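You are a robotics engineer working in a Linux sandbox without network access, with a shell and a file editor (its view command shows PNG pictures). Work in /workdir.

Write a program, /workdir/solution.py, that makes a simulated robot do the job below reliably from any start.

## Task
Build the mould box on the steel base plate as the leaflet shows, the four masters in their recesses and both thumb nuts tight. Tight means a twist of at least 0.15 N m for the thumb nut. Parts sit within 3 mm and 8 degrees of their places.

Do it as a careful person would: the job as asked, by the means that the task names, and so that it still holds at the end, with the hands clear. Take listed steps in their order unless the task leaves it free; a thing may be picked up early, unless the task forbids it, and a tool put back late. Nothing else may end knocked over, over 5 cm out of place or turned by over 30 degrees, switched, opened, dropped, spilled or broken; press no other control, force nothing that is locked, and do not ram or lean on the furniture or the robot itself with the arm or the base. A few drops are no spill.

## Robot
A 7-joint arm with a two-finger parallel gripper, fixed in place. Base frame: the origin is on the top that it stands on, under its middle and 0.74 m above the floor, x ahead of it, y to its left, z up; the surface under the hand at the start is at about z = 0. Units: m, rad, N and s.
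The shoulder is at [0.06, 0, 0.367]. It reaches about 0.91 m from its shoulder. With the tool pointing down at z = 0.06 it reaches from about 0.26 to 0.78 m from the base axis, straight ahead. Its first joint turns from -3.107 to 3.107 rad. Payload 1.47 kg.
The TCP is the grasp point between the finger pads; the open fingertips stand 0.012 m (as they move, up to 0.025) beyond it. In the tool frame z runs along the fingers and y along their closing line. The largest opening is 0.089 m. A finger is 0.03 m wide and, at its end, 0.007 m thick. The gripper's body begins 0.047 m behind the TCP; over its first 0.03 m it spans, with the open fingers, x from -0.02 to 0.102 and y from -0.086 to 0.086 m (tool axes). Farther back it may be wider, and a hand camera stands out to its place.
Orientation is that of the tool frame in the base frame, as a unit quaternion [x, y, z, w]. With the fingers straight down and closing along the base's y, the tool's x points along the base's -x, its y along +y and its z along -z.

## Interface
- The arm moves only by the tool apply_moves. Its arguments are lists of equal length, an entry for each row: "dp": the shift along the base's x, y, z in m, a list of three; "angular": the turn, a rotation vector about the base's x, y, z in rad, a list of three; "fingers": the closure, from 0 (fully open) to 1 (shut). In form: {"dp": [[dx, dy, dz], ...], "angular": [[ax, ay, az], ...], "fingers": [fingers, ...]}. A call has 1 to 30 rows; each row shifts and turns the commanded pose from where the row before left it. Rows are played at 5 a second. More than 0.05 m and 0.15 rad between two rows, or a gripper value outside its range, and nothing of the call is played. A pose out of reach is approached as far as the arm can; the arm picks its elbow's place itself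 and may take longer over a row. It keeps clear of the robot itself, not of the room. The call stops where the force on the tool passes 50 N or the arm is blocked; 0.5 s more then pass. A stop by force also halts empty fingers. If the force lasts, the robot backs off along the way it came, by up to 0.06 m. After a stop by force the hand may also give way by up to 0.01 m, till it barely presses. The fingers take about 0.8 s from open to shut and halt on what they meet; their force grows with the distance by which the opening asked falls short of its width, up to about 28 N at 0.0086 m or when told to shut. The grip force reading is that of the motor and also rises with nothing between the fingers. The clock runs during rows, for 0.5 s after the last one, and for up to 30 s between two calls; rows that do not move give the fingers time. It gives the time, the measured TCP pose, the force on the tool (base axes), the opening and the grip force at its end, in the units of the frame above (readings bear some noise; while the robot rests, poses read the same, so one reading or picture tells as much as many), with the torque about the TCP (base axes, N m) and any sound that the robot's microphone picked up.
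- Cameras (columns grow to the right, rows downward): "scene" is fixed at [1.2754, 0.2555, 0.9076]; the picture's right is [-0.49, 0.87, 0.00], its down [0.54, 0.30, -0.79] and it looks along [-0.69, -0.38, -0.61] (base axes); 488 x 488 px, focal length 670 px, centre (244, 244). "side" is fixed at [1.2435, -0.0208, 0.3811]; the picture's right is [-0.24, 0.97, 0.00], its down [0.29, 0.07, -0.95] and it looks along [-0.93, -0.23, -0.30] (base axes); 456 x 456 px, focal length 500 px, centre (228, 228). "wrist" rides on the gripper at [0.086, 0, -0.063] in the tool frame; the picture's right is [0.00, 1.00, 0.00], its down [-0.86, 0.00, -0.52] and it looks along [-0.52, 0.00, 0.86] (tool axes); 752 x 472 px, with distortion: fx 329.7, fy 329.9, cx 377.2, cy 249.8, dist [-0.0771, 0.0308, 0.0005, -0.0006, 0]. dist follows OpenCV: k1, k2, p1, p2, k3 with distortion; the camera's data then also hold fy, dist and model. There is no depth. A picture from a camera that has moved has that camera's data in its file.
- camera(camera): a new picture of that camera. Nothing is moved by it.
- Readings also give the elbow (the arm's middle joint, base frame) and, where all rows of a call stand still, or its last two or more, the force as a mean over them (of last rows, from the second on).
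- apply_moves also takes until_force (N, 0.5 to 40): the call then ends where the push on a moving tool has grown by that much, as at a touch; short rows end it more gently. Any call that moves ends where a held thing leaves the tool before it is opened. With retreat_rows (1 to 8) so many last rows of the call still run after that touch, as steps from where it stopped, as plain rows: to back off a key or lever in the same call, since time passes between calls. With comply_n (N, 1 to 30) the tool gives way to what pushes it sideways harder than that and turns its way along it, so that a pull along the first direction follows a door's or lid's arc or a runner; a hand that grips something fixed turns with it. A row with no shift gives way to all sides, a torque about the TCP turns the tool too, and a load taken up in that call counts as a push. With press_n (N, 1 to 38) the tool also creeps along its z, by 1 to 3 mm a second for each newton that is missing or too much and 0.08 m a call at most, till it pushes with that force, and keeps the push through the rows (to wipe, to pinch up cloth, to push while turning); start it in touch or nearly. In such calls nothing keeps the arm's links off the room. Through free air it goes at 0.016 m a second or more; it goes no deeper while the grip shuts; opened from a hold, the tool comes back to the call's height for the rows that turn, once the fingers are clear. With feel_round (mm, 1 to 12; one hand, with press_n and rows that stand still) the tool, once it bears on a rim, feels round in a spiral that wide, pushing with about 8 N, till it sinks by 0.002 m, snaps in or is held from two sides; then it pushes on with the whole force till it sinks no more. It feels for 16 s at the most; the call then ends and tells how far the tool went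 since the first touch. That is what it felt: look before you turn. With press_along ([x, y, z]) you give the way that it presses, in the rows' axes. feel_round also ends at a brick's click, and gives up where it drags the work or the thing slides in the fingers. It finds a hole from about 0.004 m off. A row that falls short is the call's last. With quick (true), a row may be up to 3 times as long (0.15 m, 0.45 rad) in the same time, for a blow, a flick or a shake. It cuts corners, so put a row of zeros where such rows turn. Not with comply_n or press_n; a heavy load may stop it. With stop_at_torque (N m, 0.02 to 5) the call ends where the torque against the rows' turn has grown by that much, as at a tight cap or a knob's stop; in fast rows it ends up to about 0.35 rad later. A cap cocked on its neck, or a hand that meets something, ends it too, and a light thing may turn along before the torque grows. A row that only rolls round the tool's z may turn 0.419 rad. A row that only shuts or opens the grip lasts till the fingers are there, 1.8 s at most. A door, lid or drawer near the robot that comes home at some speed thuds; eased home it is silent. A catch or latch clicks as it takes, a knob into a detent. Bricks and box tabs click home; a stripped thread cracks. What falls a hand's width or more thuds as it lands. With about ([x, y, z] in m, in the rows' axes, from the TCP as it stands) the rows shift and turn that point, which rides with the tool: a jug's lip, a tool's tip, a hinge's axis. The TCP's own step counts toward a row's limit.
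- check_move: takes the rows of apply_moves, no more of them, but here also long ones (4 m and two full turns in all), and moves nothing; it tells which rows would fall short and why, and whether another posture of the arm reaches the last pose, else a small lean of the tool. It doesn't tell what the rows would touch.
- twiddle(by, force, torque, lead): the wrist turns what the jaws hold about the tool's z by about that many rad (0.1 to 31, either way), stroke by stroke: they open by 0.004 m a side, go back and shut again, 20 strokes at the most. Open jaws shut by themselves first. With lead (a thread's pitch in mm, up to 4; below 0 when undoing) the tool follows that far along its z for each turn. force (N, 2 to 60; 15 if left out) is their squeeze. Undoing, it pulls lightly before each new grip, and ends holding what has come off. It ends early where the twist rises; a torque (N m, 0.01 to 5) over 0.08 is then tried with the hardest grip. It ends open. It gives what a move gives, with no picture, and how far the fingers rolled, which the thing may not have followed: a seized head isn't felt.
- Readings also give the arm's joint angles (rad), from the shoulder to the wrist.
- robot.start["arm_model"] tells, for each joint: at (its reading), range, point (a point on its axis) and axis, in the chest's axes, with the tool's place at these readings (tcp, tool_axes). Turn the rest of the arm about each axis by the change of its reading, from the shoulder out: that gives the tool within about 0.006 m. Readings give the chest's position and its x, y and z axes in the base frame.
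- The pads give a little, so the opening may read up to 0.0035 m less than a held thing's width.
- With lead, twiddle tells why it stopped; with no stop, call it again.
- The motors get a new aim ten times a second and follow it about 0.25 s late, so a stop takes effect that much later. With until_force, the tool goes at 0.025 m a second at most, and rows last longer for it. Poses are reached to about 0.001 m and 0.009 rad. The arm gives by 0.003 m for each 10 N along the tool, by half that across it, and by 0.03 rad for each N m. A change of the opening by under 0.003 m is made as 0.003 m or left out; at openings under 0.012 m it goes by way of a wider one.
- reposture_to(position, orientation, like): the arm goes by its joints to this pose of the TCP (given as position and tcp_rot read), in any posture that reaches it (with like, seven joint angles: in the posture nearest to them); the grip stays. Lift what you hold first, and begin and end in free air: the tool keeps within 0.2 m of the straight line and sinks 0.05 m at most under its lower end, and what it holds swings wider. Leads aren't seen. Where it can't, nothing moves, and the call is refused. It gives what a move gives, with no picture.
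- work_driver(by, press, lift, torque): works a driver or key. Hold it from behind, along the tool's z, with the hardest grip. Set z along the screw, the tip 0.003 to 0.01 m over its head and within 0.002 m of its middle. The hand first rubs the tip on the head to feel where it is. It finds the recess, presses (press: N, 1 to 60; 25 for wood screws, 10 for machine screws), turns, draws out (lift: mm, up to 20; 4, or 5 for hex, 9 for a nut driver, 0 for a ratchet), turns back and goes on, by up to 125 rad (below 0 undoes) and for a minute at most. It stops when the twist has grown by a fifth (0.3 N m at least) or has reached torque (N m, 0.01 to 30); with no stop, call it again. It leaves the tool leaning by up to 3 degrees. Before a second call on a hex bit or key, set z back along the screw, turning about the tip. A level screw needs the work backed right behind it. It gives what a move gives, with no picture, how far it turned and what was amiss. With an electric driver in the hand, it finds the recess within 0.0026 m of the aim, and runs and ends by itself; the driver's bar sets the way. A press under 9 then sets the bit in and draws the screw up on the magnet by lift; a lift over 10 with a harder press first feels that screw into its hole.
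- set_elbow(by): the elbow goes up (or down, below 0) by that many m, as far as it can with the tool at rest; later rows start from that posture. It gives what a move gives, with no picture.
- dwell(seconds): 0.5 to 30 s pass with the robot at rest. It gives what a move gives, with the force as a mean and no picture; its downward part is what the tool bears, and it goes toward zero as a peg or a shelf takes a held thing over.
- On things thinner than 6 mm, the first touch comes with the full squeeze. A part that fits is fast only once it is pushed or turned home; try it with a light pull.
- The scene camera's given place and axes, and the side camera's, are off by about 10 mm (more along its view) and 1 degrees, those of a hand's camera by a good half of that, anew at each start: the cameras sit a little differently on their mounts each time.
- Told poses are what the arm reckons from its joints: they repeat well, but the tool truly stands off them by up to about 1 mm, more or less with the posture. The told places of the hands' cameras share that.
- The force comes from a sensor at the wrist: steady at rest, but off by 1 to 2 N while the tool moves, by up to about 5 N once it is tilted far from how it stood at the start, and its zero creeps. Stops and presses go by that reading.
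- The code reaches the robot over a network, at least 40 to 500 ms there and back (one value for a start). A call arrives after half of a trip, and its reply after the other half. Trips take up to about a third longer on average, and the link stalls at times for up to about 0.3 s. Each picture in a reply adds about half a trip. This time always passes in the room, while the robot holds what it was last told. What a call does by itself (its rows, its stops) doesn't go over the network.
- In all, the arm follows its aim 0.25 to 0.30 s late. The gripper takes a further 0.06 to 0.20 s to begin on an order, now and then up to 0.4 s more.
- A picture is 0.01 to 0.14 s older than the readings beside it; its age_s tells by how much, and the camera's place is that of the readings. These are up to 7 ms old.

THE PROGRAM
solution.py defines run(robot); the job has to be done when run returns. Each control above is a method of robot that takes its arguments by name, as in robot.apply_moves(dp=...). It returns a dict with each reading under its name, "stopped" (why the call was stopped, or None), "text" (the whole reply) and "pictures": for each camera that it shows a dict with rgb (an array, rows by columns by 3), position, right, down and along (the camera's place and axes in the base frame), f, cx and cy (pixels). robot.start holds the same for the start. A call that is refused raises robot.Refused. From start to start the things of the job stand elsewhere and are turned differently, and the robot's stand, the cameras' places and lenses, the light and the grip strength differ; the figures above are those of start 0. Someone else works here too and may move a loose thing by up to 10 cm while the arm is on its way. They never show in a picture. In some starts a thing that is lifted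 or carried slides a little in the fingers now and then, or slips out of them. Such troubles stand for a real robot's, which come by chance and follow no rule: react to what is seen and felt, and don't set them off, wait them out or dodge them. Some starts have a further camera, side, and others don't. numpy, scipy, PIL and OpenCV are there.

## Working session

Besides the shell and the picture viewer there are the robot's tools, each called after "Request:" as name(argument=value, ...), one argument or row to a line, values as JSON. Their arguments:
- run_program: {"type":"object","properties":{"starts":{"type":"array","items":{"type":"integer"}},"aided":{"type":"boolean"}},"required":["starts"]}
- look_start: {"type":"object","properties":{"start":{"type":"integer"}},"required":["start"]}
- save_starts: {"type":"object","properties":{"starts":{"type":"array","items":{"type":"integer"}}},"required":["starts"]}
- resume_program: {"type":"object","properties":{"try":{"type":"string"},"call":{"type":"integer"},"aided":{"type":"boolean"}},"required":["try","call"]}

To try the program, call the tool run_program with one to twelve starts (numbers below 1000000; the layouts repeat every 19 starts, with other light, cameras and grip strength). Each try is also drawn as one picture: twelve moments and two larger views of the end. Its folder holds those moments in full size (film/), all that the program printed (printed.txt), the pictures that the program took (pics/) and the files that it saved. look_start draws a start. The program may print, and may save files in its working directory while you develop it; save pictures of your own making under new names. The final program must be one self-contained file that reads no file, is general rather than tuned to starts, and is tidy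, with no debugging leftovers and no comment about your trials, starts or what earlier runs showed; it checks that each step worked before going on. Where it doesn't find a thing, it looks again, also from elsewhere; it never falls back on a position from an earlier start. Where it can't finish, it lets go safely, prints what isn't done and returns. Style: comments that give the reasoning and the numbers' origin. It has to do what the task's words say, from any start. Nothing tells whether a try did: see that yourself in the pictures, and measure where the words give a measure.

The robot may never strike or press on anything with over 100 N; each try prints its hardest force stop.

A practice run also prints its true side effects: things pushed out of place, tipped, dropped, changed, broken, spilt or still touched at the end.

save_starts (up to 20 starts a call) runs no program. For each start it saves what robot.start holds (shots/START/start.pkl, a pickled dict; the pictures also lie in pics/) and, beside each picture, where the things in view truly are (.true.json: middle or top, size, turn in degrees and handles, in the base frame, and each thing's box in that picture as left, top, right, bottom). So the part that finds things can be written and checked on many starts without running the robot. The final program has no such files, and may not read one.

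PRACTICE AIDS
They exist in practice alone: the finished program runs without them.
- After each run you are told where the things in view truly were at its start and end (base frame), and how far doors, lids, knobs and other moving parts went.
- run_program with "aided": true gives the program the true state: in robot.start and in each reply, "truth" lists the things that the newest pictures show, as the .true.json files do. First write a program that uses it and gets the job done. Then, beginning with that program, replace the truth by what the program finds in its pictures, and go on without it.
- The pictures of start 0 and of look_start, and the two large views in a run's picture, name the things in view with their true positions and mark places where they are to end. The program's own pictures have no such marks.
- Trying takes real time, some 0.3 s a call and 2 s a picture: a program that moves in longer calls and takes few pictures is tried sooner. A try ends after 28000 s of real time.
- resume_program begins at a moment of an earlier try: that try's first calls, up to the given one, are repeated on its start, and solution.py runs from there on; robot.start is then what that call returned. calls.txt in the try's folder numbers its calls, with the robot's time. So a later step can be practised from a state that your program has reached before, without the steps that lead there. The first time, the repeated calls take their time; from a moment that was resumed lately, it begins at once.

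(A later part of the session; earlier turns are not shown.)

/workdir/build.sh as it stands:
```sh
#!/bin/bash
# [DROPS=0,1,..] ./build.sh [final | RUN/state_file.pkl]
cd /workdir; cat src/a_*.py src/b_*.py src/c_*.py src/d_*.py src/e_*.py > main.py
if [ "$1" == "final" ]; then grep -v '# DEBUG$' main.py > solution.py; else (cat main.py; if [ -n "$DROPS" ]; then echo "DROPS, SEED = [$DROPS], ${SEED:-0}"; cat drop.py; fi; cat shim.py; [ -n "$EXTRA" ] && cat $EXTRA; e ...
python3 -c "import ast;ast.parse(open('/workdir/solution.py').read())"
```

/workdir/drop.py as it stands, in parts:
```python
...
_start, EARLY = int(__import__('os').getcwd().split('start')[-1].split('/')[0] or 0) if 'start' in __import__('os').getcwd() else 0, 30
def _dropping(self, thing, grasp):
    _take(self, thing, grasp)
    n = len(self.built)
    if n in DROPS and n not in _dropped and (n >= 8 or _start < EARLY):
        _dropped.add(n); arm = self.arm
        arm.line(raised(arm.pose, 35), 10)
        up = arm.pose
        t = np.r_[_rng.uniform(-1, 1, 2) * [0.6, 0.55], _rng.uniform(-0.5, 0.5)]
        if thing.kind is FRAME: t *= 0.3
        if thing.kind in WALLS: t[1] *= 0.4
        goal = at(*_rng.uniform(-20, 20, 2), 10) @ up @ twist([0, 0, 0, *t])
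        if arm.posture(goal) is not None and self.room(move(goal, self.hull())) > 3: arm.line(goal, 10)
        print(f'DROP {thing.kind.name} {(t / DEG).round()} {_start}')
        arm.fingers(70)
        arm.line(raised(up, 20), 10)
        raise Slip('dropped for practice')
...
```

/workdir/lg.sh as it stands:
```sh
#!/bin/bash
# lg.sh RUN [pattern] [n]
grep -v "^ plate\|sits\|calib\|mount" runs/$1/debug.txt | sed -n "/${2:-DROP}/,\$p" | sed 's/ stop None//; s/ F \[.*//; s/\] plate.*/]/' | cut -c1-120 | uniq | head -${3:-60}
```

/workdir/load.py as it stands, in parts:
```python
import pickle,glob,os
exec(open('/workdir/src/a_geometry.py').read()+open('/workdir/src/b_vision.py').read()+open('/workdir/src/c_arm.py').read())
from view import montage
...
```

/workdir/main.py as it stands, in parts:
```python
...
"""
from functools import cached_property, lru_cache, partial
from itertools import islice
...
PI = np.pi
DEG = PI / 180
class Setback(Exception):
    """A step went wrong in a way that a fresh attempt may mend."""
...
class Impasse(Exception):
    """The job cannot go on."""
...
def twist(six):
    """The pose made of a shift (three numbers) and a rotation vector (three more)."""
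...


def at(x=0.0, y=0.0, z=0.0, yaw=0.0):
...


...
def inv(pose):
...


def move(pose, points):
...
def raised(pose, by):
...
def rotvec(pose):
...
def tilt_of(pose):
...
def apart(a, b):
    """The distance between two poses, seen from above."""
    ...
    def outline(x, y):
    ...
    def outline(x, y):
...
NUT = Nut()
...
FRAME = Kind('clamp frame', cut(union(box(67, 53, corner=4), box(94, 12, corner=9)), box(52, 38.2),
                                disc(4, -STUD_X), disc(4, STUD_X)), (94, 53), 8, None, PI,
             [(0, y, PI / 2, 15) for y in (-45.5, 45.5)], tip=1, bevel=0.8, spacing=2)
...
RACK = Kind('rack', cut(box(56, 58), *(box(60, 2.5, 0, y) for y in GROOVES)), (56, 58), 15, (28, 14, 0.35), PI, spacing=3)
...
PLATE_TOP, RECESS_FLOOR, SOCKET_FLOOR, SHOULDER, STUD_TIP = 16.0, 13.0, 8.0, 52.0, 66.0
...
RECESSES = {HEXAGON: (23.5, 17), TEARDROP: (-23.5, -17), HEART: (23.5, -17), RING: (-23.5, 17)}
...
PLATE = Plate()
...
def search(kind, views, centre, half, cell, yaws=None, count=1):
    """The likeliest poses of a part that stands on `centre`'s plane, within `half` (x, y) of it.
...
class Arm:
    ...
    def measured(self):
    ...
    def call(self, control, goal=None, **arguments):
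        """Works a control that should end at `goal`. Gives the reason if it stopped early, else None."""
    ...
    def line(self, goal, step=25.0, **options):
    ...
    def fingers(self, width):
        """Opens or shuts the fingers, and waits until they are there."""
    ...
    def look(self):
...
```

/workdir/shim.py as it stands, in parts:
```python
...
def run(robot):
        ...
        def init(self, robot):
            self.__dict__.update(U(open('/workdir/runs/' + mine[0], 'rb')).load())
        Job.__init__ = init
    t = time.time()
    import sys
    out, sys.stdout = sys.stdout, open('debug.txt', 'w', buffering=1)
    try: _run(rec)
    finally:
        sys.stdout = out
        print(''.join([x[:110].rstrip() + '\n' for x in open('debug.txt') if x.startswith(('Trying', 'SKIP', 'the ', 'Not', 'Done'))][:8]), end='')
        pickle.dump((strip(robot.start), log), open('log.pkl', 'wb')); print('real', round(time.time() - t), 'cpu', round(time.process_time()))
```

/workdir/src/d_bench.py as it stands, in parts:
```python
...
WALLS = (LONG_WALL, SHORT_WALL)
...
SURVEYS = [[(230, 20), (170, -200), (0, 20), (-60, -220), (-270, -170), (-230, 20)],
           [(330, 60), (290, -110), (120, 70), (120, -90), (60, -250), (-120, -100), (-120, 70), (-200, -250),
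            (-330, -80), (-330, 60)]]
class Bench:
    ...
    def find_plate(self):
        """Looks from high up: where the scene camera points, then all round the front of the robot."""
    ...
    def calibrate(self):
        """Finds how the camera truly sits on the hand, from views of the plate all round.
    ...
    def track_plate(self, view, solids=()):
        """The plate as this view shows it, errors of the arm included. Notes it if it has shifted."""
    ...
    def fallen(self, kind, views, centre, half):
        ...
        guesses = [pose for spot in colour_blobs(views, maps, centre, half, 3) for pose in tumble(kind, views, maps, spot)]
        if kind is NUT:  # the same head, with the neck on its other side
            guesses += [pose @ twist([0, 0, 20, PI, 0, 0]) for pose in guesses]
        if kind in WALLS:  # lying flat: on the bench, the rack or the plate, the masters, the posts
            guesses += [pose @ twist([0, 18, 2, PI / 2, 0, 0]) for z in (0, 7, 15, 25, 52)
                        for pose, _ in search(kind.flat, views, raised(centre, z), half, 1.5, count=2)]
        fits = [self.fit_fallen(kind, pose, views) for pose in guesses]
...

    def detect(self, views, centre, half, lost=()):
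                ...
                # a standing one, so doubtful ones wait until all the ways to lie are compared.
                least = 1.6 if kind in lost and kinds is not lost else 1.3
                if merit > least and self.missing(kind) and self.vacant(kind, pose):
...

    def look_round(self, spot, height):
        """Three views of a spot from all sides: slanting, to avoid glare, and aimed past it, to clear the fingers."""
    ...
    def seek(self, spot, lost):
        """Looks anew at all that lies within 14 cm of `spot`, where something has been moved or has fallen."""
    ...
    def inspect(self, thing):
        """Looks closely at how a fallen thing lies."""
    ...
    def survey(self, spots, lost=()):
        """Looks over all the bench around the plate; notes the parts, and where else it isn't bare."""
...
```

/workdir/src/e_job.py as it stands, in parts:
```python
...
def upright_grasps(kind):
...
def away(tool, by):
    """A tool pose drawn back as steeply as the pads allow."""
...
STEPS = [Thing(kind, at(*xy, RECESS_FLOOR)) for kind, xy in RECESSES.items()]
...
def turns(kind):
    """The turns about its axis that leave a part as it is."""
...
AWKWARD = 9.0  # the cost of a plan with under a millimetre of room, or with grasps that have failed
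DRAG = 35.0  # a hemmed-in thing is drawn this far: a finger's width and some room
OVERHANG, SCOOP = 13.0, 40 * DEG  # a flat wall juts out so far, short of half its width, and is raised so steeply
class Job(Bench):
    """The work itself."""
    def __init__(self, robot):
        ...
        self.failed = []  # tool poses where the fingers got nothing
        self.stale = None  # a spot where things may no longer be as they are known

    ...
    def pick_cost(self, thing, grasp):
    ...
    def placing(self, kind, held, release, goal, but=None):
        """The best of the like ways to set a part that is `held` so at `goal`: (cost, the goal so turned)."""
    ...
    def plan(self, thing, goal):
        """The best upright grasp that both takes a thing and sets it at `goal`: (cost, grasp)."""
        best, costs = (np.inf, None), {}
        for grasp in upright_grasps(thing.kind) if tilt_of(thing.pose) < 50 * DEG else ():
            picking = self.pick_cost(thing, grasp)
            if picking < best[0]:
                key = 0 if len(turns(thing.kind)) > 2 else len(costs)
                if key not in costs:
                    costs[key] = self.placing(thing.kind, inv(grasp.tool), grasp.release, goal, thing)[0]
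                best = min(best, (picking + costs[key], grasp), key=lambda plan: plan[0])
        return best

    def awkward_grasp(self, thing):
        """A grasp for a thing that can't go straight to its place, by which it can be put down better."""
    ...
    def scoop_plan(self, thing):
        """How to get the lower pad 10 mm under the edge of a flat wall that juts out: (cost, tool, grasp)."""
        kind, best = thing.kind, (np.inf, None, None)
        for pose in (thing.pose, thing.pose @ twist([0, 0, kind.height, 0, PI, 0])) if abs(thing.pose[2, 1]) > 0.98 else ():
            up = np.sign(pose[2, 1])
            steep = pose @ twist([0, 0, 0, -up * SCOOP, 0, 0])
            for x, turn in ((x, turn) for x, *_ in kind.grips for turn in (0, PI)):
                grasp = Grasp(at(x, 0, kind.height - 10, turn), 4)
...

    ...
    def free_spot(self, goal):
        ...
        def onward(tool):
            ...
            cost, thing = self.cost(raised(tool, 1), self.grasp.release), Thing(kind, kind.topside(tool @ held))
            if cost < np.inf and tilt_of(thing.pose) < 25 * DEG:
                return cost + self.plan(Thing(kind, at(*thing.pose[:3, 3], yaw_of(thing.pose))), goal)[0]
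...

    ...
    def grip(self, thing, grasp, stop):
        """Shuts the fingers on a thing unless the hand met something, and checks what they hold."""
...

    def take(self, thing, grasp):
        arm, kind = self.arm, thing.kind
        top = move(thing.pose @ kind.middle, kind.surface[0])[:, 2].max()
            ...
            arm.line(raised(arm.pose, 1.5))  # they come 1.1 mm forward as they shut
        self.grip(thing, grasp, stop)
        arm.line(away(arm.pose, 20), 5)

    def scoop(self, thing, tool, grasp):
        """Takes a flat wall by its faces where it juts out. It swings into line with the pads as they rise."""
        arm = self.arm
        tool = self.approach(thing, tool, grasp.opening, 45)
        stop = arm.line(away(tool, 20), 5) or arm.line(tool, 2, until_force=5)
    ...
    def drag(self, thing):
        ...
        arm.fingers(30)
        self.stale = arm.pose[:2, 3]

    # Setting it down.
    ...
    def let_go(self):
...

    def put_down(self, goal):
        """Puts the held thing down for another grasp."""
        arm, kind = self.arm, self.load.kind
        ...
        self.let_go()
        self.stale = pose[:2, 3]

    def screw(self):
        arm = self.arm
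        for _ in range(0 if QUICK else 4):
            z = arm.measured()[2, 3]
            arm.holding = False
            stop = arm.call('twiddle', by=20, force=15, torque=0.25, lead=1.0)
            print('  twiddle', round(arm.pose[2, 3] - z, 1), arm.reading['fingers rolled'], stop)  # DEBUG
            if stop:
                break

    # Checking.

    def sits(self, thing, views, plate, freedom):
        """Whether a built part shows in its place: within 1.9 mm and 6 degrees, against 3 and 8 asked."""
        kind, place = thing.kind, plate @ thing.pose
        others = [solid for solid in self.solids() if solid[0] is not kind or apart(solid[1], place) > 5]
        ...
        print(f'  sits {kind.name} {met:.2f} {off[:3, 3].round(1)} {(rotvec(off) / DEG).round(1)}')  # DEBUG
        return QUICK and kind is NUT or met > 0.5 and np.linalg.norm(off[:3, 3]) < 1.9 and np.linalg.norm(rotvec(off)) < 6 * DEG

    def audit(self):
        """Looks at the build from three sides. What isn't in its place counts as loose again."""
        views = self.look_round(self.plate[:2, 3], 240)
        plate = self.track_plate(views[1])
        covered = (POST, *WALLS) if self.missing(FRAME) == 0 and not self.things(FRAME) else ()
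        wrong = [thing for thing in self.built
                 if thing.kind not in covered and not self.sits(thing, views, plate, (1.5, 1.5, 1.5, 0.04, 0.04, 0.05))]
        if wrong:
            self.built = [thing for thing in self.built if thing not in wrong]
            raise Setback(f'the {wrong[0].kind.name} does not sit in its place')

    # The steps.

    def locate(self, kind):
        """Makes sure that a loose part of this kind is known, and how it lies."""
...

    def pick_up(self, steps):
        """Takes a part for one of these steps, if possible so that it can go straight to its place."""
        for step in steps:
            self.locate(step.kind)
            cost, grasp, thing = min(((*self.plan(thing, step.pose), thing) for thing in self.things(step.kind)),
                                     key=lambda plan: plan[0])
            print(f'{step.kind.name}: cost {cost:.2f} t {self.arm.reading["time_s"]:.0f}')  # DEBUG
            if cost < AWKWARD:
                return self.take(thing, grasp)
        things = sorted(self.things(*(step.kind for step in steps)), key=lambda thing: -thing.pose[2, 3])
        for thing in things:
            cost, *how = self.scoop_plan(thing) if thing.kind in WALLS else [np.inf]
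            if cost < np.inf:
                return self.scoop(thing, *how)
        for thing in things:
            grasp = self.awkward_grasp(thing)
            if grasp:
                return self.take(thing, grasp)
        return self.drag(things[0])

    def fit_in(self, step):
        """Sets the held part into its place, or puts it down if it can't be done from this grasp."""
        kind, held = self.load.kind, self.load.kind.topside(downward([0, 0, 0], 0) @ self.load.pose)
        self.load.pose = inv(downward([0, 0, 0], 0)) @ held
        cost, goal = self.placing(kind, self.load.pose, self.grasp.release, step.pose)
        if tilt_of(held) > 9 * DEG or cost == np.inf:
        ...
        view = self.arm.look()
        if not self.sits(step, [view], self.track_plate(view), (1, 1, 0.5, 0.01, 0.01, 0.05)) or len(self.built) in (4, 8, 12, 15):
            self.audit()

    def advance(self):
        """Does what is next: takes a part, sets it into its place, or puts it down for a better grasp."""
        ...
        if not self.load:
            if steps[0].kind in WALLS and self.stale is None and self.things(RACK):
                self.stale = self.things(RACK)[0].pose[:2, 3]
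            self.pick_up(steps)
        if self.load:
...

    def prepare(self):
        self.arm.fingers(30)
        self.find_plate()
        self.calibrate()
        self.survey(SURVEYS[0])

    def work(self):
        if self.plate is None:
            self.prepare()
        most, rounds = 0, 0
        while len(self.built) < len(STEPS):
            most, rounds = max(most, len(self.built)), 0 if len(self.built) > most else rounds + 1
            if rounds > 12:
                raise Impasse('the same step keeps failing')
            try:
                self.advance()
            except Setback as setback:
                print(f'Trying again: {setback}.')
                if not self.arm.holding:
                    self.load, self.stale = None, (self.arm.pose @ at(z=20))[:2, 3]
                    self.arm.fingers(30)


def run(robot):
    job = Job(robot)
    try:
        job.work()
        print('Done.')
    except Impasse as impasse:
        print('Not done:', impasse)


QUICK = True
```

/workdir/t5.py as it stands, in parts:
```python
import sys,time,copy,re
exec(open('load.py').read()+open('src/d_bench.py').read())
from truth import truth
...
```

```bash
cd /workdir; python3 - <<'EOF'
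import glob,re,collections,numpy as np
D=collections.defaultdict(list)
for f in sorted(glob.glob('runs/01[789]*/debug.txt')+glob.glob('runs/02*/debug.txt')):
    L=open(f).read().split('\n')
    for i,l in enumerate(L):
        m=re.search(r'sits (.*?) (\d\.\d\d) \[(.*?)\] \[(.*?)\]',l)
        if m:
            run=0; k=i
            while 'sits' in L[k]: k+=1; run+=1
            k=i-1
            while 'sits' in L[k]: k-=1; run+=1
            D[m[1],run].append((float(m[2]),np.linalg.norm(np.array(m[3].split(),float)),np.linalg.norm(np.array(m[4].split(),float)),f[5:16]))
for k in sorted(D):
    v=D[k]; a=np.array([x[:3] for x in v])
    print(k,len(v),'met',np.sort(a[:,0])[:3],'off',np.sort(a[:,1])[-3:].round(1),'ang',np.sort(a[:,2])[-2:].round(1))
EOF
```

```text
('clamp frame', 1) 8 met [0.67 0.72 0.73] off [0.8 0.8 0.8] ang [0.4 0.4]
('clamp frame', 7) 8 met [0.73 0.75 0.77] off [0.8 0.9 1. ] ang [0.4 0.5]
('corner post', 1) 59 met [0.78 0.8  0.8 ] off [0.8 0.9 1.2] ang [0.9 1.1]
('corner post', 8) 24 met [0.78 0.81 0.81] off [1. 1. 1.] ang [1.4 1.7]
('corner post', 12) 32 met [0.68 0.7  0.71] off [0.9 1.1 1.2] ang [1.7 1.9]
('heart master', 1) 16 met [0.6  0.61 0.68] off [0.6 0.6 0.7] ang [0.6 0.8]
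('heart master', 3) 1 met [0.89] off [0.3] ang [0.9]
('heart master', 4) 6 met [0.89 0.9  0.91] off [0.7 0.8 0.9] ang [0.7 0.7]
('heart master', 7) 8 met [0.81 0.82 0.82] off [0.9 0.9 1.4] ang [0.9 1. ]
('heart master', 8) 6 met [0.88 0.89 0.91] off [0.6 0.8 0.9] ang [0.9 1. ]
('heart master', 12) 8 met [0.81 0.82 0.85] off [0.8 1.  1.2] ang [0.8 1.3]
('hexagon master', 1) 16 met [0.72 0.83 0.86] off [0.7 0.8 0.9] ang [0.8 0.9]
('hexagon master', 3) 1 met [0.83] off [0.8] ang [0.4]
('hexagon master', 4) 6 met [0.75 0.79 0.83] off [0.9 0.9 1. ] ang [0.7 0.9]
('hexagon master', 7) 8 met [0.81 0.82 0.83] off [0.7 0.7 0.8] ang [1.1 1.2]
('hexagon master', 8) 6 met [0.66 0.77 0.8 ] off [0.8 0.9 1.3] ang [0.9 0.9]
('hexagon master', 12) 8 met [0.8  0.82 0.87] off [0.7 0.8 0.9] ang [1.1 1.1]
('long wall', 1) 24 met [0.82 0.85 0.9 ] off [0.8 0.8 0.8] ang [0.6 0.6]
('long wall', 12) 16 met [0.72 0.78 0.8 ] off [1.4 1.5 1.7] ang [0.7 1.1]
('ring master', 1) 16 met [0.7  0.81 0.82] off [0.6 0.6 0.7] ang [0.2 0.2]
('ring master', 4) 6 met [0.86 0.91 0.92] off [0.6 0.8 0.9] ang [0.8 0.9]
('ring master', 7) 8 met [0.83 0.85 0.86] off [0.7 0.7 1. ] ang [0.5 0.6]
('ring master', 8) 6 met [0.87 0.92 0.92] off [0.5 0.5 0.6] ang [0.4 0.4]
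('ring master', 12) 8 met [0.68 0.81 0.82] off [0.6 0.6 0.9] ang [0.7 1. ]
('short wall', 1) 20 met [0.82 0.84 0.84] off [0.8 0.8 1. ] ang [1.1 1.3]
('short wall', 12) 16 met [0.71 0.74 0.78] off [1.  1.1 1.2] ang [0.8 0.9]
('teardrop master', 1) 16 met [0.75 0.8  0.81] off [0.7 0.7 0.8] ang [2.3 4.7]
('teardrop master', 3) 1 met [0.88] off [0.5] ang [1.]
('teardrop master', 4) 6 met [0.88 0.89 0.9 ] off [0.8 0.8 0.9] ang [1.4 2.6]
('teardrop master', 7) 8 met [0.87 0.89 0.9 ] off [0.6 0.8 0.9] ang [1.1 1.2]
('teardrop master', 8) 6 met [0.88 0.91 0.94] off [0.7 0.7 0.8] ang [1.1 2. ]
('teardrop master', 12) 8 met [0.87 0.89 0.9 ] off [0.9 1.  1.2] ang [1.1 1.4]
('thumb nut', 1) 16 met [0.21 0.22 0.24] off [1.8 1.8 2.1] ang [0.2 0.2]
('thumb nut', 7) 16 met [0.28 0.31 0.32] off [2.8 2.8 3.6] ang [2.7 2.8]
```

```bash
cd /workdir; python3 - <<'EOF'
p='src/e_job.py'; s=open(p).read()
def rep(a,b):
    global s
    assert s.count(a)==1,(s.count(a),a); s=s.replace(a,b)
def between(a,b,new):
    global s
    i=s.index(a); j=s.index(b,i) if b else len(s); s=s[:i]+new+s[j:]

between("    def screw(self):","    # Checking.",'''    def screw(self):
        """Runs the held nut down its stud, 5.5 turns of 1 mm, and tightens it. Gives whether it got tight."""
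        arm = self.arm
        arm.holding = False
        for _ in range(4):
            z = arm.measured()[2, 3]  # DEBUG
            stop = arm.call('twiddle', by=20, force=15, torque=TIGHT, lead=1.0)
            print('  twiddle', round(arm.pose[2, 3] - z, 1), arm.reading['fingers rolled'], stop, arm.reading['force'], arm.reading['wrist_torque'])  # DEBUG
            if stop and 'torque asked' in stop:
                return True
        return False

''')
rep("""        \"\"\"Whether a built part shows in its place: within 1.9 mm and 6 degrees, against 3 and 8 asked.\"\"\"
""","""        \"\"\"Whether a built part shows in its place, by a margin on the 3 mm and 8 degrees asked.\"\"\"
""")
rep("""        return QUICK and kind is NUT or met > 0.5 and np.linalg.norm(off[:3, 3]) < 1.9 and np.linalg.norm(rotvec(off)) < 6 * DEG
""","""        limit = 1.9 if kind in RECESSES else 2.5  # a master on the rim of its recess is only 3 mm off
        return met > 0.5 and np.linalg.norm(off[:3, 3]) < limit and np.linalg.norm(rotvec(off)) < 6 * DEG
""")
between("    def audit(self):","    # The steps.",'''    def audit(self):
        """Looks at the build from three sides. What isn't in its place counts as loose again."""
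        views = self.look_round(self.plate[:2, 3], 240)
        plate = self.track_plate(views[1])
        # What the frame or a nut has closed in was checked before, and can't shift any more.
        last = next((kind for kind in (NUT, FRAME) if any(thing.kind is kind for thing in self.built)), None)
        wrong = [thing for thing in self.built if last in (None, thing.kind)
                 and not self.sits(thing, views, plate, (1.5, 1.5, 1.5, 0.04, 0.04, 0.05))]
        if wrong:
            self.built = [thing for thing in self.built if thing not in wrong]
            self.stale = (plate @ wrong[0].pose)[:2, 3]
            raise Setback(f'the {wrong[0].kind.name} does not sit in its place')

''')
between("    def pick_up(self, steps):","    def fit_in(",'''    def pick_up(self, steps):
        """Takes a part for one of these steps, if possible so that it can go straight to its place."""
        self.locate(steps[0].kind)
        things = self.things(*(step.kind for step in steps))
        # What has fallen onto the plate would be in the way of the others.
        things = [thing for thing in things
                  if PLATE.outline(*move(inv(self.plate) @ thing.pose, [0, 0, thing.kind.height / 2])[:2]) < 10] or things
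        for step in steps:
            plans = [(*self.plan(thing, step.pose), thing) for thing in things if thing.kind is step.kind]
            cost, grasp, thing = min(plans, key=lambda plan: plan[0], default=(np.inf, None, None))
            print(f'{step.kind.name}: cost {cost:.2f} t {self.arm.reading["time_s"]:.0f}')  # DEBUG
            if cost < AWKWARD:
                return self.take(thing, grasp)
        things.sort(key=lambda thing: -thing.pose[2, 3])
        for thing in things:
            cost, *how = self.scoop_plan(thing) if thing.kind in WALLS else [np.inf]
            if cost < np.inf:
                return self.scoop(thing, *how)
        for thing in things:
            grasp = self.awkward_grasp(thing)
            if grasp:
                return self.take(thing, grasp)
        return self.drag(things[0])

''')
# nut already on its thread
rep("""        self.grip(thing, grasp, stop)
        arm.line(away(arm.pose, 20), 5)
""","""        self.grip(thing, grasp, stop)
        step = self.threaded(thing)
        if step:
            self.finish(step)
        else:
            arm.line(away(arm.pose, 20), 5)
""")
rep("""    def take(self, thing, grasp):
""","""    def threaded(self, thing):
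        \"\"\"The step of a nut that is on its thread already, and so must not be lifted; else None.\"\"\"
        pose = inv(self.plate) @ thing.pose
        return next((step for step in STEPS if step.kind is thing.kind is NUT and step not in self.built
                     and apart(pose, step.pose) < 3 and SHOULDER < pose[2, 3] < STUD_TIP - 2), None)

    def take(self, thing, grasp):
""")
rep("""        if kind is NUT:
            self.screw()
        self.let_go()
        self.built.append(step)
""","""        self.finish(step)

    def finish(self, step):
        \"\"\"Lets go of the part in its place, a nut once it is tight, and checks the result.\"\"\"
        fast = step.kind is not NUT or self.screw()
        self.let_go()
        if not fast:
            raise Setback('the thumb nut does not get tight')
        self.built.append(step)
""")
rep("len(self.built) in (4, 8, 12, 15):\n            self.audit()","len(self.built) in AUDITS:\n            self.audit()")
rep("""DRAG = 35.0 ""","""AUDITS = (4, 8, 12, 15)  # the counts of parts after the masters, the posts, the walls and the nuts
TIGHT = 0.25  # N m: the 0.15 asked, and a margin for the sensor
DRAG = 35.0 """)
between("    def prepare(self):",None,'''    def prepare(self):
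        self.arm.fingers(30)
        self.find_plate()
        self.calibrate()
        self.survey(SURVEYS[0])

    def recover(self):
        """After a setback without a part in the fingers: frees them, and doubts what lies under them."""
        arm = self.arm
        if not arm.holding and self.clutter is not None:
            self.load, self.stale = None, (arm.pose @ at(z=20))[:2, 3] if self.stale is None else self.stale
            arm.fingers(max(arm.width + 4, 12.5) if arm.closure == 1 else arm.width)

    def work(self):
        most, rounds, troubled = 0, 0, False
        while len(self.built) < len(STEPS):
            most, rounds = max(most, len(self.built)), 0 if len(self.built) > most else rounds + 1
            if rounds > 14:  # a fallen wall alone takes up to four rounds
                raise Impasse('the same step keeps failing')
            try:
                if troubled:
                    troubled = False
                    self.recover()
                if self.clutter is None:
                    self.prepare()
                self.advance()
            except Setback as setback:
                print(f'Trying again: {setback}.')
                troubled = True

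    def withdraw(self):
        """Leaves a held part on the bench, or else on whatever is under it, and takes the hand away."""
        arm = self.arm
        with suppress(Setback):
            if arm.holding:
                self.put_down()
        with suppress(Setback):
            if arm.holding:
                arm.line(raised(arm.pose, -arm.pose[2, 3]), 3, until_force=4)
                self.let_go()
        with suppress(Setback):
            self.recover()
            arm.line(raised(arm.pose, max(0, 180 - arm.pose[2, 3])), 15)


def run(robot):
    job = Job(robot)
    try:
        job.work()
        print('The mould box is built, and both thumb nuts are tight.')
    except Impasse as impasse:
        job.withdraw()
        undone = ', '.join(step.kind.name for step in STEPS if step not in job.built)
        print(f'Not finished, as {impasse}. Still to be put in: {undone}.')
''')
rep("    def put_down(self, goal):\n        \"\"\"Puts the held thing down for another grasp.\"\"\"","    def put_down(self, goal=None):\n        \"\"\"Puts the held thing down, so that another grasp can take it to `goal`.\"\"\"")
rep("if cost < np.inf and tilt_of(thing.pose) < 25 * DEG:","if goal is not None and cost < np.inf and tilt_of(thing.pose) < 25 * DEG:")
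# scoop: the wall lies on the rack, whose height is known better than the picture tells
rep("""        kind, best = thing.kind, (np.inf, None, None)
        for pose in (thing.pose, thing.pose @ twist([0, 0, kind.height, 0, PI, 0])) if abs(thing.pose[2, 1]) > 0.98 else ():
""","""        kind, best = thing.kind, (np.inf, None, None)
        sunk = RACK.height + 2 - (thing.pose @ kind.middle)[2, 3]  # on the rack, its height is known better than seen
        lie = raised(thing.pose, sunk if abs(sunk) < 4.5 else 0)
        for pose in (lie, lie @ twist([0, 0, kind.height, 0, PI, 0])) if abs(lie[2, 1]) > 0.98 else ():
""")
rep("""        best, costs = (np.inf, None), {}
        for grasp in upright_grasps(thing.kind) if tilt_of(thing.pose) < 50 * DEG else ():
            picking = self.pick_cost(thing, grasp)
            if picking < best[0]:
                key = 0 if len(turns(thing.kind)) > 2 else len(costs)
                if key not in costs:
                    costs[key] = self.placing(thing.kind, inv(grasp.tool), grasp.release, goal, thing)[0]
                best = min(best, (picking + costs[key], grasp), key=lambda plan: plan[0])
        return best
""","""        best, setting = (np.inf, None), None
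        for grasp in upright_grasps(thing.kind) if tilt_of(thing.pose) < 50 * DEG else ():
            picking = self.pick_cost(thing, grasp)
            if picking < best[0]:
                if setting is None or len(turns(thing.kind)) <= 2:  # all grasps of a round or six-sided part set alike
                    setting = self.placing(thing.kind, inv(grasp.tool), grasp.release, goal, thing)[0]
                best = min(best, (picking + setting, grasp), key=lambda plan: plan[0])
        return best
""")
open(p,'w').write(s)
p='src/a_geometry.py'; s=open(p).read()
rep("from functools import","from contextlib import suppress\nfrom functools import")
open(p,'w').write(s)
p='src/d_bench.py'; s=open(p).read()
rep("least = 1.6 if kind in lost and kinds is not lost else 1.3","least = 1.6 if kind in lost and kinds is not lost else 1.25")
open(p,'w').write(s)
s=open('shim.py').read(); rep("'Not', 'Done'","'Not', 'The '"); open('shim.py','w').write(s)
s=open('drop.py').read()
rep("    if n in DROPS and n not in _dropped and (n >= 8 or _start < EARLY):","    if self.load and n in DROPS and n not in _dropped:")
open('drop.py','w').write(s)
EOF
grep -n "QUICK" src/*.py; DROPS=10,12,13 SEED=3 ./build.sh; python3 -m pyflakes main.py 2>/dev/null | head
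```

```text
(no output)
```

```bash
cd /workdir; python3 - <<'EOF'
p='src/e_job.py'; s=open(p).read()
def rep(a,b):
    global s
    assert s.count(a)==1,(s.count(a),a); s=s.replace(a,b)
def between(a,b,new):
    global s
    i=s.index(a); j=s.index(b,i) if b else len(s); s=s[:i]+new+s[j:]
rep("self.stale = None  # a spot where","self.stale = []  # spots where")
rep("        self.stale = arm.pose[:2, 3]\n","        self.doubt(arm.pose)\n")
rep("        self.stale = pose[:2, 3]\n","        self.doubt(pose @ kind.middle)\n")
rep("            self.stale = (plate @ wrong[0].pose)[:2, 3]\n","            self.doubt(plate)\n")
between("    def locate(self, kind):","    def pick_up(",'''    def doubt(self, pose):
        """Notes that things about this place need a fresh look."""
        if all(apart(pose, other) > 50 for other in self.stale):
            self.stale.append(pose)

    def locate(self, kind):
        """Makes sure that a loose part of this kind is known, and how it lies."""
        lost, surveys = WALLS if kind in WALLS else (kind,), list(SURVEYS)
        while self.stale or not self.things(kind):
            known = list(self.loose)
            if self.stale:
                self.seek(self.stale.pop()[:2, 3], lost)
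            elif surveys:
                self.survey(surveys.pop(0), lost)
            else:
                raise Impasse(f'the {kind.name} was not found')
            for thing in self.things(kind):
                if thing not in known and tilt_of(thing.pose) > 0.01:
                    self.inspect(thing)

''')
rep("""            if steps[0].kind in WALLS and self.stale is None and self.things(RACK):
                self.stale = self.things(RACK)[0].pose[:2, 3]
""","""            for rack in self.things(RACK) if steps[0].kind in WALLS else ():
                self.doubt(rack.pose)  # the walls rock in their grooves when a neighbour is taken
""")
between("    def recover(self):","    def work(self):",'''    def recover(self):
        """After a setback that has left no part in the fingers: frees them, and doubts what lies under them."""
        arm = self.arm
        if not arm.holding:
            self.load = None
            self.doubt(arm.pose @ at(z=20))
            if arm.closure == 1:
                arm.fingers(max(arm.width + 4, 12.5))

''')
rep("""        self.survey(SURVEYS[0])

    def recover""","""        self.survey(SURVEYS[0])
        self.stale = []

    def recover""")
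open(p,'w').write(s)
s=open('shim.py').read()
rep("""+ mine[0], 'rb')).load())
""","""+ mine[0], 'rb')).load())
            if not isinstance(self.stale, list): self.stale = [] if self.stale is None else [at(*self.stale)]
""")
open('shim.py','w').write(s)
EOF
DROPS=10,12,13 SEED=3 ./build.sh; grep -n "stale" src/*.py
```

```text
src/e_job.py:126:        self.stale = []  # spots where things may no longer be as they are known
src/e_job.py:497:        if all(apart(pose, other) > 50 for other in self.stale):
src/e_job.py:498:            self.stale.append(pose)
src/e_job.py:503:        while self.stale or not self.things(kind):
src/e_job.py:505:            if self.stale:
src/e_job.py:506:                self.seek(self.stale.pop()[:2, 3], lost)
src/e_job.py:582:        self.stale = []
```

Request:
run_program(
  starts=[35,36,37,38],
  aided=true,
)

```text
start 35: the program ran to its end; ended at 1560 s after 851 calls; force stops 0; side effects: none; picture: runs/022_start35/film.png
truly, at the start (base frame, m): ring master middle [0.529, -0.045, 0.006], turned 47.0 degrees; hexagon master middle [0.518, -0.44, 0.006], turned -155.0 degrees; teardrop master middle [0.611, -0.174, 0.006], turned -125.0 degrees; heart master middle [0.593, -0.425, 0.006], turned 96.0 degrees; corner post middle [0.372, -0.399, 0.022], turned 103.0 degrees; corner post middle [0.495, -0.147, 0.022], turned -144.0 degrees; corner post middle [0.328, -0.142, 0.022], turned 17.0 degrees; corner post middle [0.417, -0.217, 0.022], turned 54.0 degrees; long wall middle [0.307, -0.294, 0.024], turned 178.0 degrees; long wall middle [0.306, -0.324, 0.024], turned 178.0 degrees; short wall middle [0.309, -0.234, 0.024], turned 178.0 degrees; short wall middle [0.308, -0.264, 0.024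], turned 178.0 degrees; clamp frame middle [0.736, -0.312, 0.004], turned -103.0 degrees; thumb nut middle [0.484, -0.195, 0.008], turned -74.0 degrees; thumb nut middle [0.79, -0.176, 0.008], turned 8.0 degrees; hair slide middle [0.156, -0.435, 0.006], turned -176.0 degrees
truly, at the end (base frame, m): ring master middle [0.547, -0.342, 0.019], turned -74.0 degrees; hexagon master middle [0.5, -0.343, 0.019], turned 120.0 degrees; teardrop master middle [0.547, -0.308, 0.019], turned -90.0 degrees; heart master middle [0.501, -0.308, 0.019], turned -179.0 degrees; corner post middle [0.581, -0.368, 0.03], turned -90.0 degrees; corner post middle [0.467, -0.282, 0.03], turned 90.0 degrees; corner post middle [0.581, -0.282, 0.03], turned 0.0 degrees; corner post middle [0.467, -0.368, 0.03], turned -180.0 degrees; long wall middle [0.305, -0.227, 0.017], turned 177.0 degrees; long wall middle [0.305, -0.324, 0.033], turned 92.0 degrees; short wall middle [0.467, -0.326, 0.034], turned 90.0 degrees; short wall middle [0.58, -0.325, 0.034], turned 90.0 degrees; clamp frame middle [0.736, -0.312, 0.004], turned -103.0 degrees; thumb nut middle [0.484, -0.195, 0.008], turned -74.0 degrees; thumb nut middle [0.79, -0.176, 0.008], turned 8.0 degrees; wall rack middle [0.308, -0.279, 0.008], turned 178.0 degrees
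Trying again: the part slipped out of the fingers.
Trying again: the part slipped out of the fingers.
Trying again: the corner post does not sit in its place.
Trying again: dropped for practice.
Trying again: the part slipped out of the fingers.
Trying again: the arm refused a move (it found no way there; nothing moved).
Trying again: the arm refused a move (it found no way there; nothing moved).
Trying again: the arm refused a move (it found no way there; nothing moved).
real 1921 cpu 260

start 36: the program ran to its end; ended at 1765 s after 719 calls; force stops 0; side effects: hs bead13 was pushed out of place; picture: runs/022_start36/film.png
truly, at the start (base frame, m): ring master middle [0.363, -0.156, 0.006], turned -36.0 degrees; hexagon master middle [0.636, -0.231, 0.006], turned 171.0 degrees; teardrop master middle [0.262, -0.411, 0.006], turned 33.0 degrees; heart master middle [0.422, -0.162, 0.006], turned -96.0 degrees; corner post middle [0.35, -0.396, 0.022], turned -141.0 degrees; corner post middle [0.396, -0.43, 0.022], turned 89.0 degrees; corner post middle [0.491, -0.233, 0.022], turned 159.0 degrees; corner post middle [0.493, -0.459, 0.022], turned 5.0 degrees; long wall middle [0.309, -0.3, 0.024], turned 180.0 degrees; long wall middle [0.309, -0.33, 0.024], turned 180.0 degrees; short wall middle [0.309, -0.24, 0.024], turned 180.0 degrees; short wall middle [0.309, -0.27, 0.024], turned 180.0 degrees; clamp frame middle [0.761, -0.289, 0.004], turned -89.0 degrees; thumb nut middle [0.555, -0.447, 0.008], turned -76.0 degrees; thumb nut middle [0.644, -0.165, 0.008], turned 130.0 degrees; wall rack middle [0.309, -0.285, 0.008], turned 180.0 degrees
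truly, at the end (base frame, m): ring master middle [0.547, -0.341, 0.019], turned -126.0 degrees; hexagon master middle [0.5, -0.341, 0.019], turned 120.0 degrees; teardrop master middle [0.548, -0.308, 0.019], turned -89.0 degrees; heart master middle [0.501, -0.307, 0.019], turned -179.0 degrees; corner post middle [0.466, -0.366, 0.03], turned 179.0 degrees; corner post middle [0.581, -0.281, 0.03], turned 0.0 degrees; corner post middle [0.58, -0.367, 0.03], turned -91.0 degrees; corner post middle [0.467, -0.281, 0.03], turned 91.0 degrees; long wall middle [0.524, -0.366, 0.034], turned 179.0 degrees; long wall middle [0.525, -0.281, 0.034], turned 180.0 degrees; short wall middle [0.467, -0.324, 0.034], turned 90.0 degrees; short wall middle [0.581, -0.325, 0.034], turned 90.0 degrees; clamp frame middle [0.524, -0.324, 0.056], turned 179.0 degrees; thumb nut middle [0.441, -0.324, 0.067], turned 79.0 degrees; thumb nut middle [0.607, -0.325, 0.067], turned 23.0 degrees; moulding base plate middle [0.524, -0.324, 0.033], turned 180.0 degrees
Trying again: dropped for practice.
Trying again: dropped for practice.
Trying again: dropped for practice.
The mould box is built, and both thumb nuts are tight.
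real 2386 cpu 194

start 37: the program ran to its end; ended at 1540 s after 684 calls; force stops 0; side effects: none; picture: runs/022_start37/film.png
truly, at the start (base frame, m): ring master middle [0.608, -0.144, 0.006], turned 29.0 degrees; hexagon master middle [0.513, -0.145, 0.006], turned -114.0 degrees; teardrop master middle [0.437, -0.175, 0.006], turned -77.0 degrees; heart master middle [0.401, -0.229, 0.006], turned 49.0 degrees; corner post middle [0.462, -0.433, 0.022], turned -179.0 degrees; corner post middle [0.252, -0.444, 0.022], turned 31.0 degrees; corner post middle [0.297, -0.414, 0.022], turned 103.0 degrees; corner post middle [0.173, -0.433, 0.022], turned 78.0 degrees; long wall middle [0.239, -0.319, 0.024], turned 180.0 degrees; long wall middle [0.239, -0.349, 0.024], turned 180.0 degrees; short wall middle [0.239, -0.259, 0.024], turned 180.0 degrees; short wall middle [0.239, -0.289, 0.024], turned 180.0 degrees; clamp frame middle [0.638, -0.33, 0.004], turned 77.0 degrees; thumb nut middle [0.619, -0.043, 0.008], turned -84.0 degrees; thumb nut middle [0.483, -0.2, 0.008], turned -173.0 degrees; wall rack middle [0.239, -0.304, 0.008], turned 180.0 degrees
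truly, at the end (base frame, m): ring master middle [0.448, -0.342, 0.019], turned -61.0 degrees; hexagon master middle [0.401, -0.341, 0.019], turned 180.0 degrees; teardrop master middle [0.447, -0.308, 0.019], turned -91.0 degrees; heart master middle [0.4, -0.308, 0.019], turned 180.0 degrees; corner post middle [0.367, -0.367, 0.03], turned -180.0 degrees; corner post middle [0.367, -0.281, 0.03], turned 90.0 degrees; corner post middle [0.481, -0.368, 0.03], turned -89.0 degrees; corner post middle [0.481, -0.282, 0.03], turned 0.0 degrees; long wall middle [0.424, -0.367, 0.034], turned 180.0 degrees; long wall middle [0.425, -0.282, 0.034], turned 179.0 degrees; short wall middle [0.367, -0.324, 0.034], turned 89.0 degrees; short wall middle [0.481, -0.325, 0.034], turned 90.0 degrees; clamp frame middle [0.425, -0.325, 0.056], turned 180.0 degrees; thumb nut middle [0.341, -0.325, 0.067], turned 12.0 degrees; thumb nut middle [0.507, -0.325, 0.067], turned -73.0 degrees; moulding base plate middle [0.424, -0.325, 0.033], turned 180.0 degrees
Trying again: dropped for practice.
Trying again: dropped for practice.
Trying again: dropped for practice.
The mould box is built, and both thumb nuts are tight.
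real 2279 cpu 174

start 38: the program ran to its end; ended at 2138 s after 946 calls; force stops 0; side effects: none; picture: runs/022_start38/film.png
truly, at the start (base frame, m): ring master middle [0.383, -0.173, 0.006], turned -53.0 degrees; hexagon master middle [0.562, -0.154, 0.006], turned 25.0 degrees; teardrop master middle [0.288, -0.441, 0.006], turned 129.0 degrees; heart master middle [0.469, -0.205, 0.006], turned 144.0 degrees; corner post middle [0.417, -0.221, 0.022], turned 39.0 degrees; corner post middle [0.505, -0.441, 0.022], turned 33.0 degrees; corner post middle [0.184, -0.422, 0.022], turned 153.0 degrees; corner post middle [0.239, -0.056, 0.022], turned -179.0 degrees; long wall middle [0.223, -0.326, 0.024], turned -165.0 degrees; long wall middle [0.231, -0.355, 0.024], turned -165.0 degrees; short wall middle [0.208, -0.268, 0.024], turned -165.0 degrees; short wall middle [0.215, -0.297, 0.024], turned -165.0 degrees; clamp frame middle [0.638, -0.319, 0.004], turned -100.0 degrees; thumb nut middle [0.641, -0.068, 0.008], turned -69.0 degrees; thumb nut middle [0.449, -0.146, 0.008], turned -145.0 degrees; moulding base plate middle [0.424, -0.325, 0.033], turned 180.0 degrees
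truly, at the end (base frame, m): ring master middle [0.447, -0.342, 0.019], turned -113.0 degrees; hexagon master middle [0.4, -0.343, 0.019], turned -59.0 degrees; teardrop master middle [0.447, -0.308, 0.019], turned -91.0 degrees; heart master middle [0.401, -0.308, 0.019], turned -178.0 degrees; corner post middle [0.481, -0.368, 0.03], turned -90.0 degrees; corner post middle [0.48, -0.282, 0.03], turned 0.0 degrees; corner post middle [0.367, -0.369, 0.03], turned -180.0 degrees; corner post middle [0.366, -0.282, 0.03], turned 90.0 degrees; long wall middle [0.424, -0.369, 0.034], turned 0.0 degrees; long wall middle [0.424, -0.283, 0.034], turned -180.0 degrees; short wall middle [0.366, -0.326, 0.034], turned -89.0 degrees; short wall middle [0.481, -0.326, 0.034], turned 90.0 degrees; clamp frame middle [0.424, -0.325, 0.056], turned 0.0 degrees; thumb nut middle [0.341, -0.325, 0.067], turned 19.0 degrees; thumb nut middle [0.507, -0.325, 0.067], turned 78.0 degrees; moulding base plate middle [0.424, -0.325, 0.033], turned -180.0 degrees
Trying again: dropped for practice.
Trying again: the short wall does not sit in its place.
Trying again: dropped for practice.
Trying again: dropped for practice.
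Trying again: the fingers did not get the thumb nut.
The mould box is built, and both thumb nuts are tight.
real 3026 cpu 249
```

```bash
cd /workdir; grep -h "twiddle" runs/022*/debug.txt | sed 's/the twist at the wrist rose to the torque asked for/TQ/; s/  twiddle//' | cut -c1-70 | paste - - - | head; grep -h "sits thumb" runs/022*/debug.txt | cut -c17- | paste - - -; ./lg.sh 022_start35 "DROP" 50
```

```text
 -4.0 18.85 None [-0.1, -0.6, -0.4] [0.1, -0.02, 0.0]	 -3.5 14.818 TQ [-0.4, -1.0, -0.4] [0.16, -0.06, 0.0]	 -3.3 19.373 None [-0.6, -1.0, -0.1] [0.17, -0.09, 0.0]
 -3.5 14.818 TQ [-0.4, -0.8, -0.3] [0.14, -0.06, 0.0]	 -3.0 19.199 None [-0.1, 0.1, -1.2] [-0.03, -0.04, 0.03]	 -3.0 14.8 TQ [0.2, 0.2, -1.0] [-0.06, 0.0, 0.02]
 -2.8 19.024 None [-0.2, 0.2, -0.9] [-0.05, -0.06, 0.02]	 -3.7 14.8 TQ [0.0, 0.2, -1.0] [-0.06, -0.03, 0.02]	 -3.9 19.199 None [0.2, -0.1, 0.4] [0.02, 0.05, 0.01]
 -1.4 15.708 None [0.4, 0.0, 0.7] [0.0, 0.07, 0.0]	 -1.0 5.253 TQ [0.2, -0.2, 0.5] [0.02, 0.04, 0.0]	 -3.3 19.199 None [0.6, 0.1, 0.5] [-0.02, 0.1, 0.01]
 -2.5 15.778 None [0.6, 0.0, 0.2] [0.0, 0.11, -0.01]	 -0.2 0.017 TQ [0.7, 0.3, 0.3] [-0.04, 0.11, 0.0]	
 0.76 [0.2 0.2 0.3] [-0.  0. -0.]	 0.74 [0.1 0.1 0.3] [0.1 0.1 0. ]	 0.69 [ 0.2 -0.4  0.1] [-0.6 -0.  -0. ]
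 0.62 [-0.2 -0.3 -0.2] [ 0.3 -0.2 -0. ]	 0.83 [ 0.4 -0.   0.3] [-0.1  0.1 -0. ]	 0.77 [0.3 0.  0.3] [ 0.   0.1 -0. ]
 0.75 [ 0.  -0.3  0. ] [ 0.2  0.9 -0. ]	 0.69 [-0.1 -0.4 -0.2] [-1.   0.3 -0. ]	 0.88 [-0.   0.   0.4] [-0.1  0.  -0. ]
 0.83 [0.3 0.2 0.5] [ 0.1  0.1 -0. ]	 0.77 [ 0.1 -0.5  0.1] [-0.7  0.3 -0. ]	 0.75 [-0.  -0.4  0.1] [-0.6 -0.2 -0. ]
DROP long wall [-1. -6. 13.] 35
Trying again: dropped for practice.
  rack 1.69@308,-279,8/0 0.85@309,-342,7/0
  long wall 1.69@306,-324,24/0 0.71@313,-235,24/0 0.70@311,-297,24/0
  long wall 1.73@311,-263,17/90 1.72@311,-262,17/90
  long wall 0.69@313,-234,24/0 0.66@313,-294,24/0
  long wall 1.73@311,-262,17/90 1.73@311,-262,17/90
long wall: cost 2.59 t 954
  near: met 0.81 moved [ 0.2 -0.2 -0. ] -0.3
  grip 4.0 of 4 err [ 0.   0.  -0.3]
Trying again: the part slipped out of the fingers.
  rack 1.41@308,-279,7/0 0.89@312,-189,7/0
  long wall 0.78@314,-234,24/0 0.73@309,-295,24/0 0.71@310,-323,24/0
  long wall 1.81@308,-312,17/90 1.81@308,-312,17/90 1.81@308,-312,17/90
  long wall 0.67@306,-292,24/0 0.65@307,-325,24/0
  long wall 1.66@308,-313,17/90 1.66@308,-313,17/90
  long wall 0.82@302,-326,24/0 0.80@313,-234,24/0
  long wall 1.68@311,-262,17/90 1.66@310,-262,17/90
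long wall: cost inf t 1062
  awkward 4.9 of 78
  near: met 0.84 moved [0.6 0.  1. ] 1.4
  ground -1.4
  grip 36.0 of 36 err [ 0.3 -0.6  0.7]
  rests [5.6 5.4]
  put down at [ 311. -208.   17.] tilt 90 tool 0
  down 0.5
  rack 1.27@308,-279,8/0 0.82@309,-217,8/0
  long wall 0.72@313,-237,24/0 0.70@311,-296,24/0 0.59@315,-265,24/0
  long wall 1.76@311,-228,17/90 1.75@311,-228,17/90 1.75@311,-228,17/90
  long wall 0.74@311,-324,24/0 0.74@310,-232,24/0
  long wall 1.73@311,-228,17/90 1.72@311,-228,17/90
  long wall 0.92@313,-264,24/0 0.62@310,-234,24/0
  long wall 1.72@308,-313,17/90 1.72@308,-313,17/90
  rack 1.25@309,-249,7/0 0.90@310,-314,8/0
  long wall 
  long wall 1.41@311,-227,18/83 1.41@311,-227,18/83 1.39@311,-227,21/85
  rack 1.22@309,-249,8/0 -0.66@272,-266,7/0
  long wall 
  long wall 1.39@312,-225,2/90 1.39@312,-225,2/90
  rack 1.31@308,-279,8/0 0.70@305,-349,8/0
  long wall 0.93@312,-263,24/0 0.63@310,-234,24/0
  long wall 1.71@308,-313,17/90 1.69@308,-313,17/90
long wall: cost inf t 1275
  awkward 4.5 of 78
  near: met 0.91 moved [0.5 0.  0.5] -0.0
  ground -1.2
  grip 36.0 of 36 err [-0.3  0.5 -0.3]
  rests [8.1 8.2 inf inf inf inf inf inf]
  put down at [ 239. -276.   17.] tilt 90 tool 0
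  down 3.5
```

```bash
cd /workdir; ./lg.sh 022_start36 "DROP clamp" 40; grep -n -B12 -A3 "does not sit" runs/022_start35/debug.txt | cut -c1-110 | grep -v "sits.*master\|plate"; grep -B22 "does not sit" runs/022_start38/debug.txt | cut -c1-100| grep -v "sits.*\(master\|post\)\| plate"
```

```text
DROP clamp frame [ 6. -7. -5.] 36
Trying again: dropped for practice.
  clamp frame 1.71@783,-269,4/0 0.72@743,-388,4/0
clamp frame: cost inf t 1254
  awkward 2.9 of 332
  near: met 0.62 moved [0.2 0.6 0. ] -0.2
  grip 42.0 of 42 err [0.1 0.  0.3]
  put down at [ 650. -158.    2.] tilt 2 tool 8
  down -0.5
  clamp frame 1.63@650,-158,4/0 0.77@536,-217,4/0
  thumb nut 1.74@644,-164,7/0 0.64@732,-150,7/0
clamp frame: cost 1.30 t 1322
  near: met 0.48 moved [ 0.3 -0.1 -0. ] -0.0
  grip 14.8 of 15 err [ 0.2  0.2 -0.2]
  held 0.66 [-0.4  0.4 -0.3] [-0.   0.1  0. ]
  lower short -0.0 err [-0.3 -1. ]
thumb nut: cost 1.73 t 1364
  near: met 0.81 moved [-0.6  0.   0. ] 0.0
  grip 24.8 of 24.5 err [-0.7  0.5  0.3]
DROP thumb nut [ 18.  10. -17.] 36
Trying again: dropped for practice.
  thumb nut 1.80@652,-179,7/0
thumb nut: cost 1.70 t 1410
  near: met 0.84 moved [-0.1  0.6  0. ] -0.0
  grip 24.4 of 24.5 err [ 0.2 -0.1 -0. ]
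  held 0.70 [ 0.3  0.5 -0.2] [ 0. -0. -0.]
  lower short 4.9 err [-0.9 -0.4]
  twiddle -4.0 18.85 None [-0.1, -0.6, -0.4] [0.1, -0.02, 0.0]
  twiddle -3.5 14.818 the twist at the wrist rose to the torque asked for [-0.4, -1.0, -0.4] [0.16, -0.06, 0.0]
thumb nut: cost 1.97 t 1578
  near: met 0.79 moved [1.2 0.4 0. ] -0.0
  grip 24.0 of 24.5 err [0.1 0.3 0.4]
  held 0.75 [ 0.4  0.4 -0.1] [ 0.  0. -0.]
  lower short 5.2 err [-0.6  1. ]
  twiddle -3.3 19.373 None [-0.6, -1.0, -0.1] [0.17, -0.09, 0.0]
  twiddle -3.5 14.818 the twist at the wrist rose to the torque asked for [-0.4, -0.8, -0.3] [0.14, -0.06, 0.0]
The mould box is built, and both thumb nuts are tight.
84-  lower short 6.1 err [0.4 0.6] F [0.4, 0.6, -0.5] T [-0.04, -0.1, -0.01]
85-  feel short -0.3 off [-0.1  0. ] t 17.6 F [4.5, 3.5, 4.8]
87-  sits corner post 0.21 [0.3 1.1 0.3] [-0.1  0.   1.4]
93-  sits corner post 0.90 [ 0.2 -0.3 -0.3] [ 0.  -0.5  1.2]
94-  sits corner post 0.84 [-0.4 -0.3 -0.2] [ 0.3 -0.4  0. ]
95-  sits corner post 0.33 [-0.6  1.2 -0.6] [ 0.4 -0.9  8.9]
96:Trying again: the corner post does not sit in its place.
97-  corner post 
98-  corner post 1.57@578,-283,31/11 1.57@578,-283,31/11
99-  corner post 0.29@581,-264,22/0
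  long wall 1.69@169,-325,17/90 1.68@169,-325,17/90
long wall: cost inf t 1075
  near: met 0.81 moved [ 0.2 -0.  -0.4] -0.6
  scoop 9.2 F [-0.8, 0.5, 7.2]
  grip 4.0 of 4 stop None err [ 0.3 -0.2  0. ] F [0.1, 0.0, 0.1]
  lower short 0.3 err [-0.2 -0.6] F [-0.3, 0.0, 1.3] T [0.03, 0.02, 0.0]
  sits long wall 0.95 [-0.2  0.8  0. ] [-0.1  0.1 -0.2]
  sits short wall 0.83 [1.  0.  0.7] [ 0.1 -0.1  0.3]
  sits short wall 0.25 [-0.5  0.7  0.6] [ 1.9  1.4 -0.4]
  sits long wall 0.88 [0.3 0.4 0.2] [ 0.3  0.3 -0.1]
  sits long wall 0.90 [-0.3  0.5 -0.1] [-0.3  0.5  0.1]
Trying again: the short wall does not sit in its place.
```

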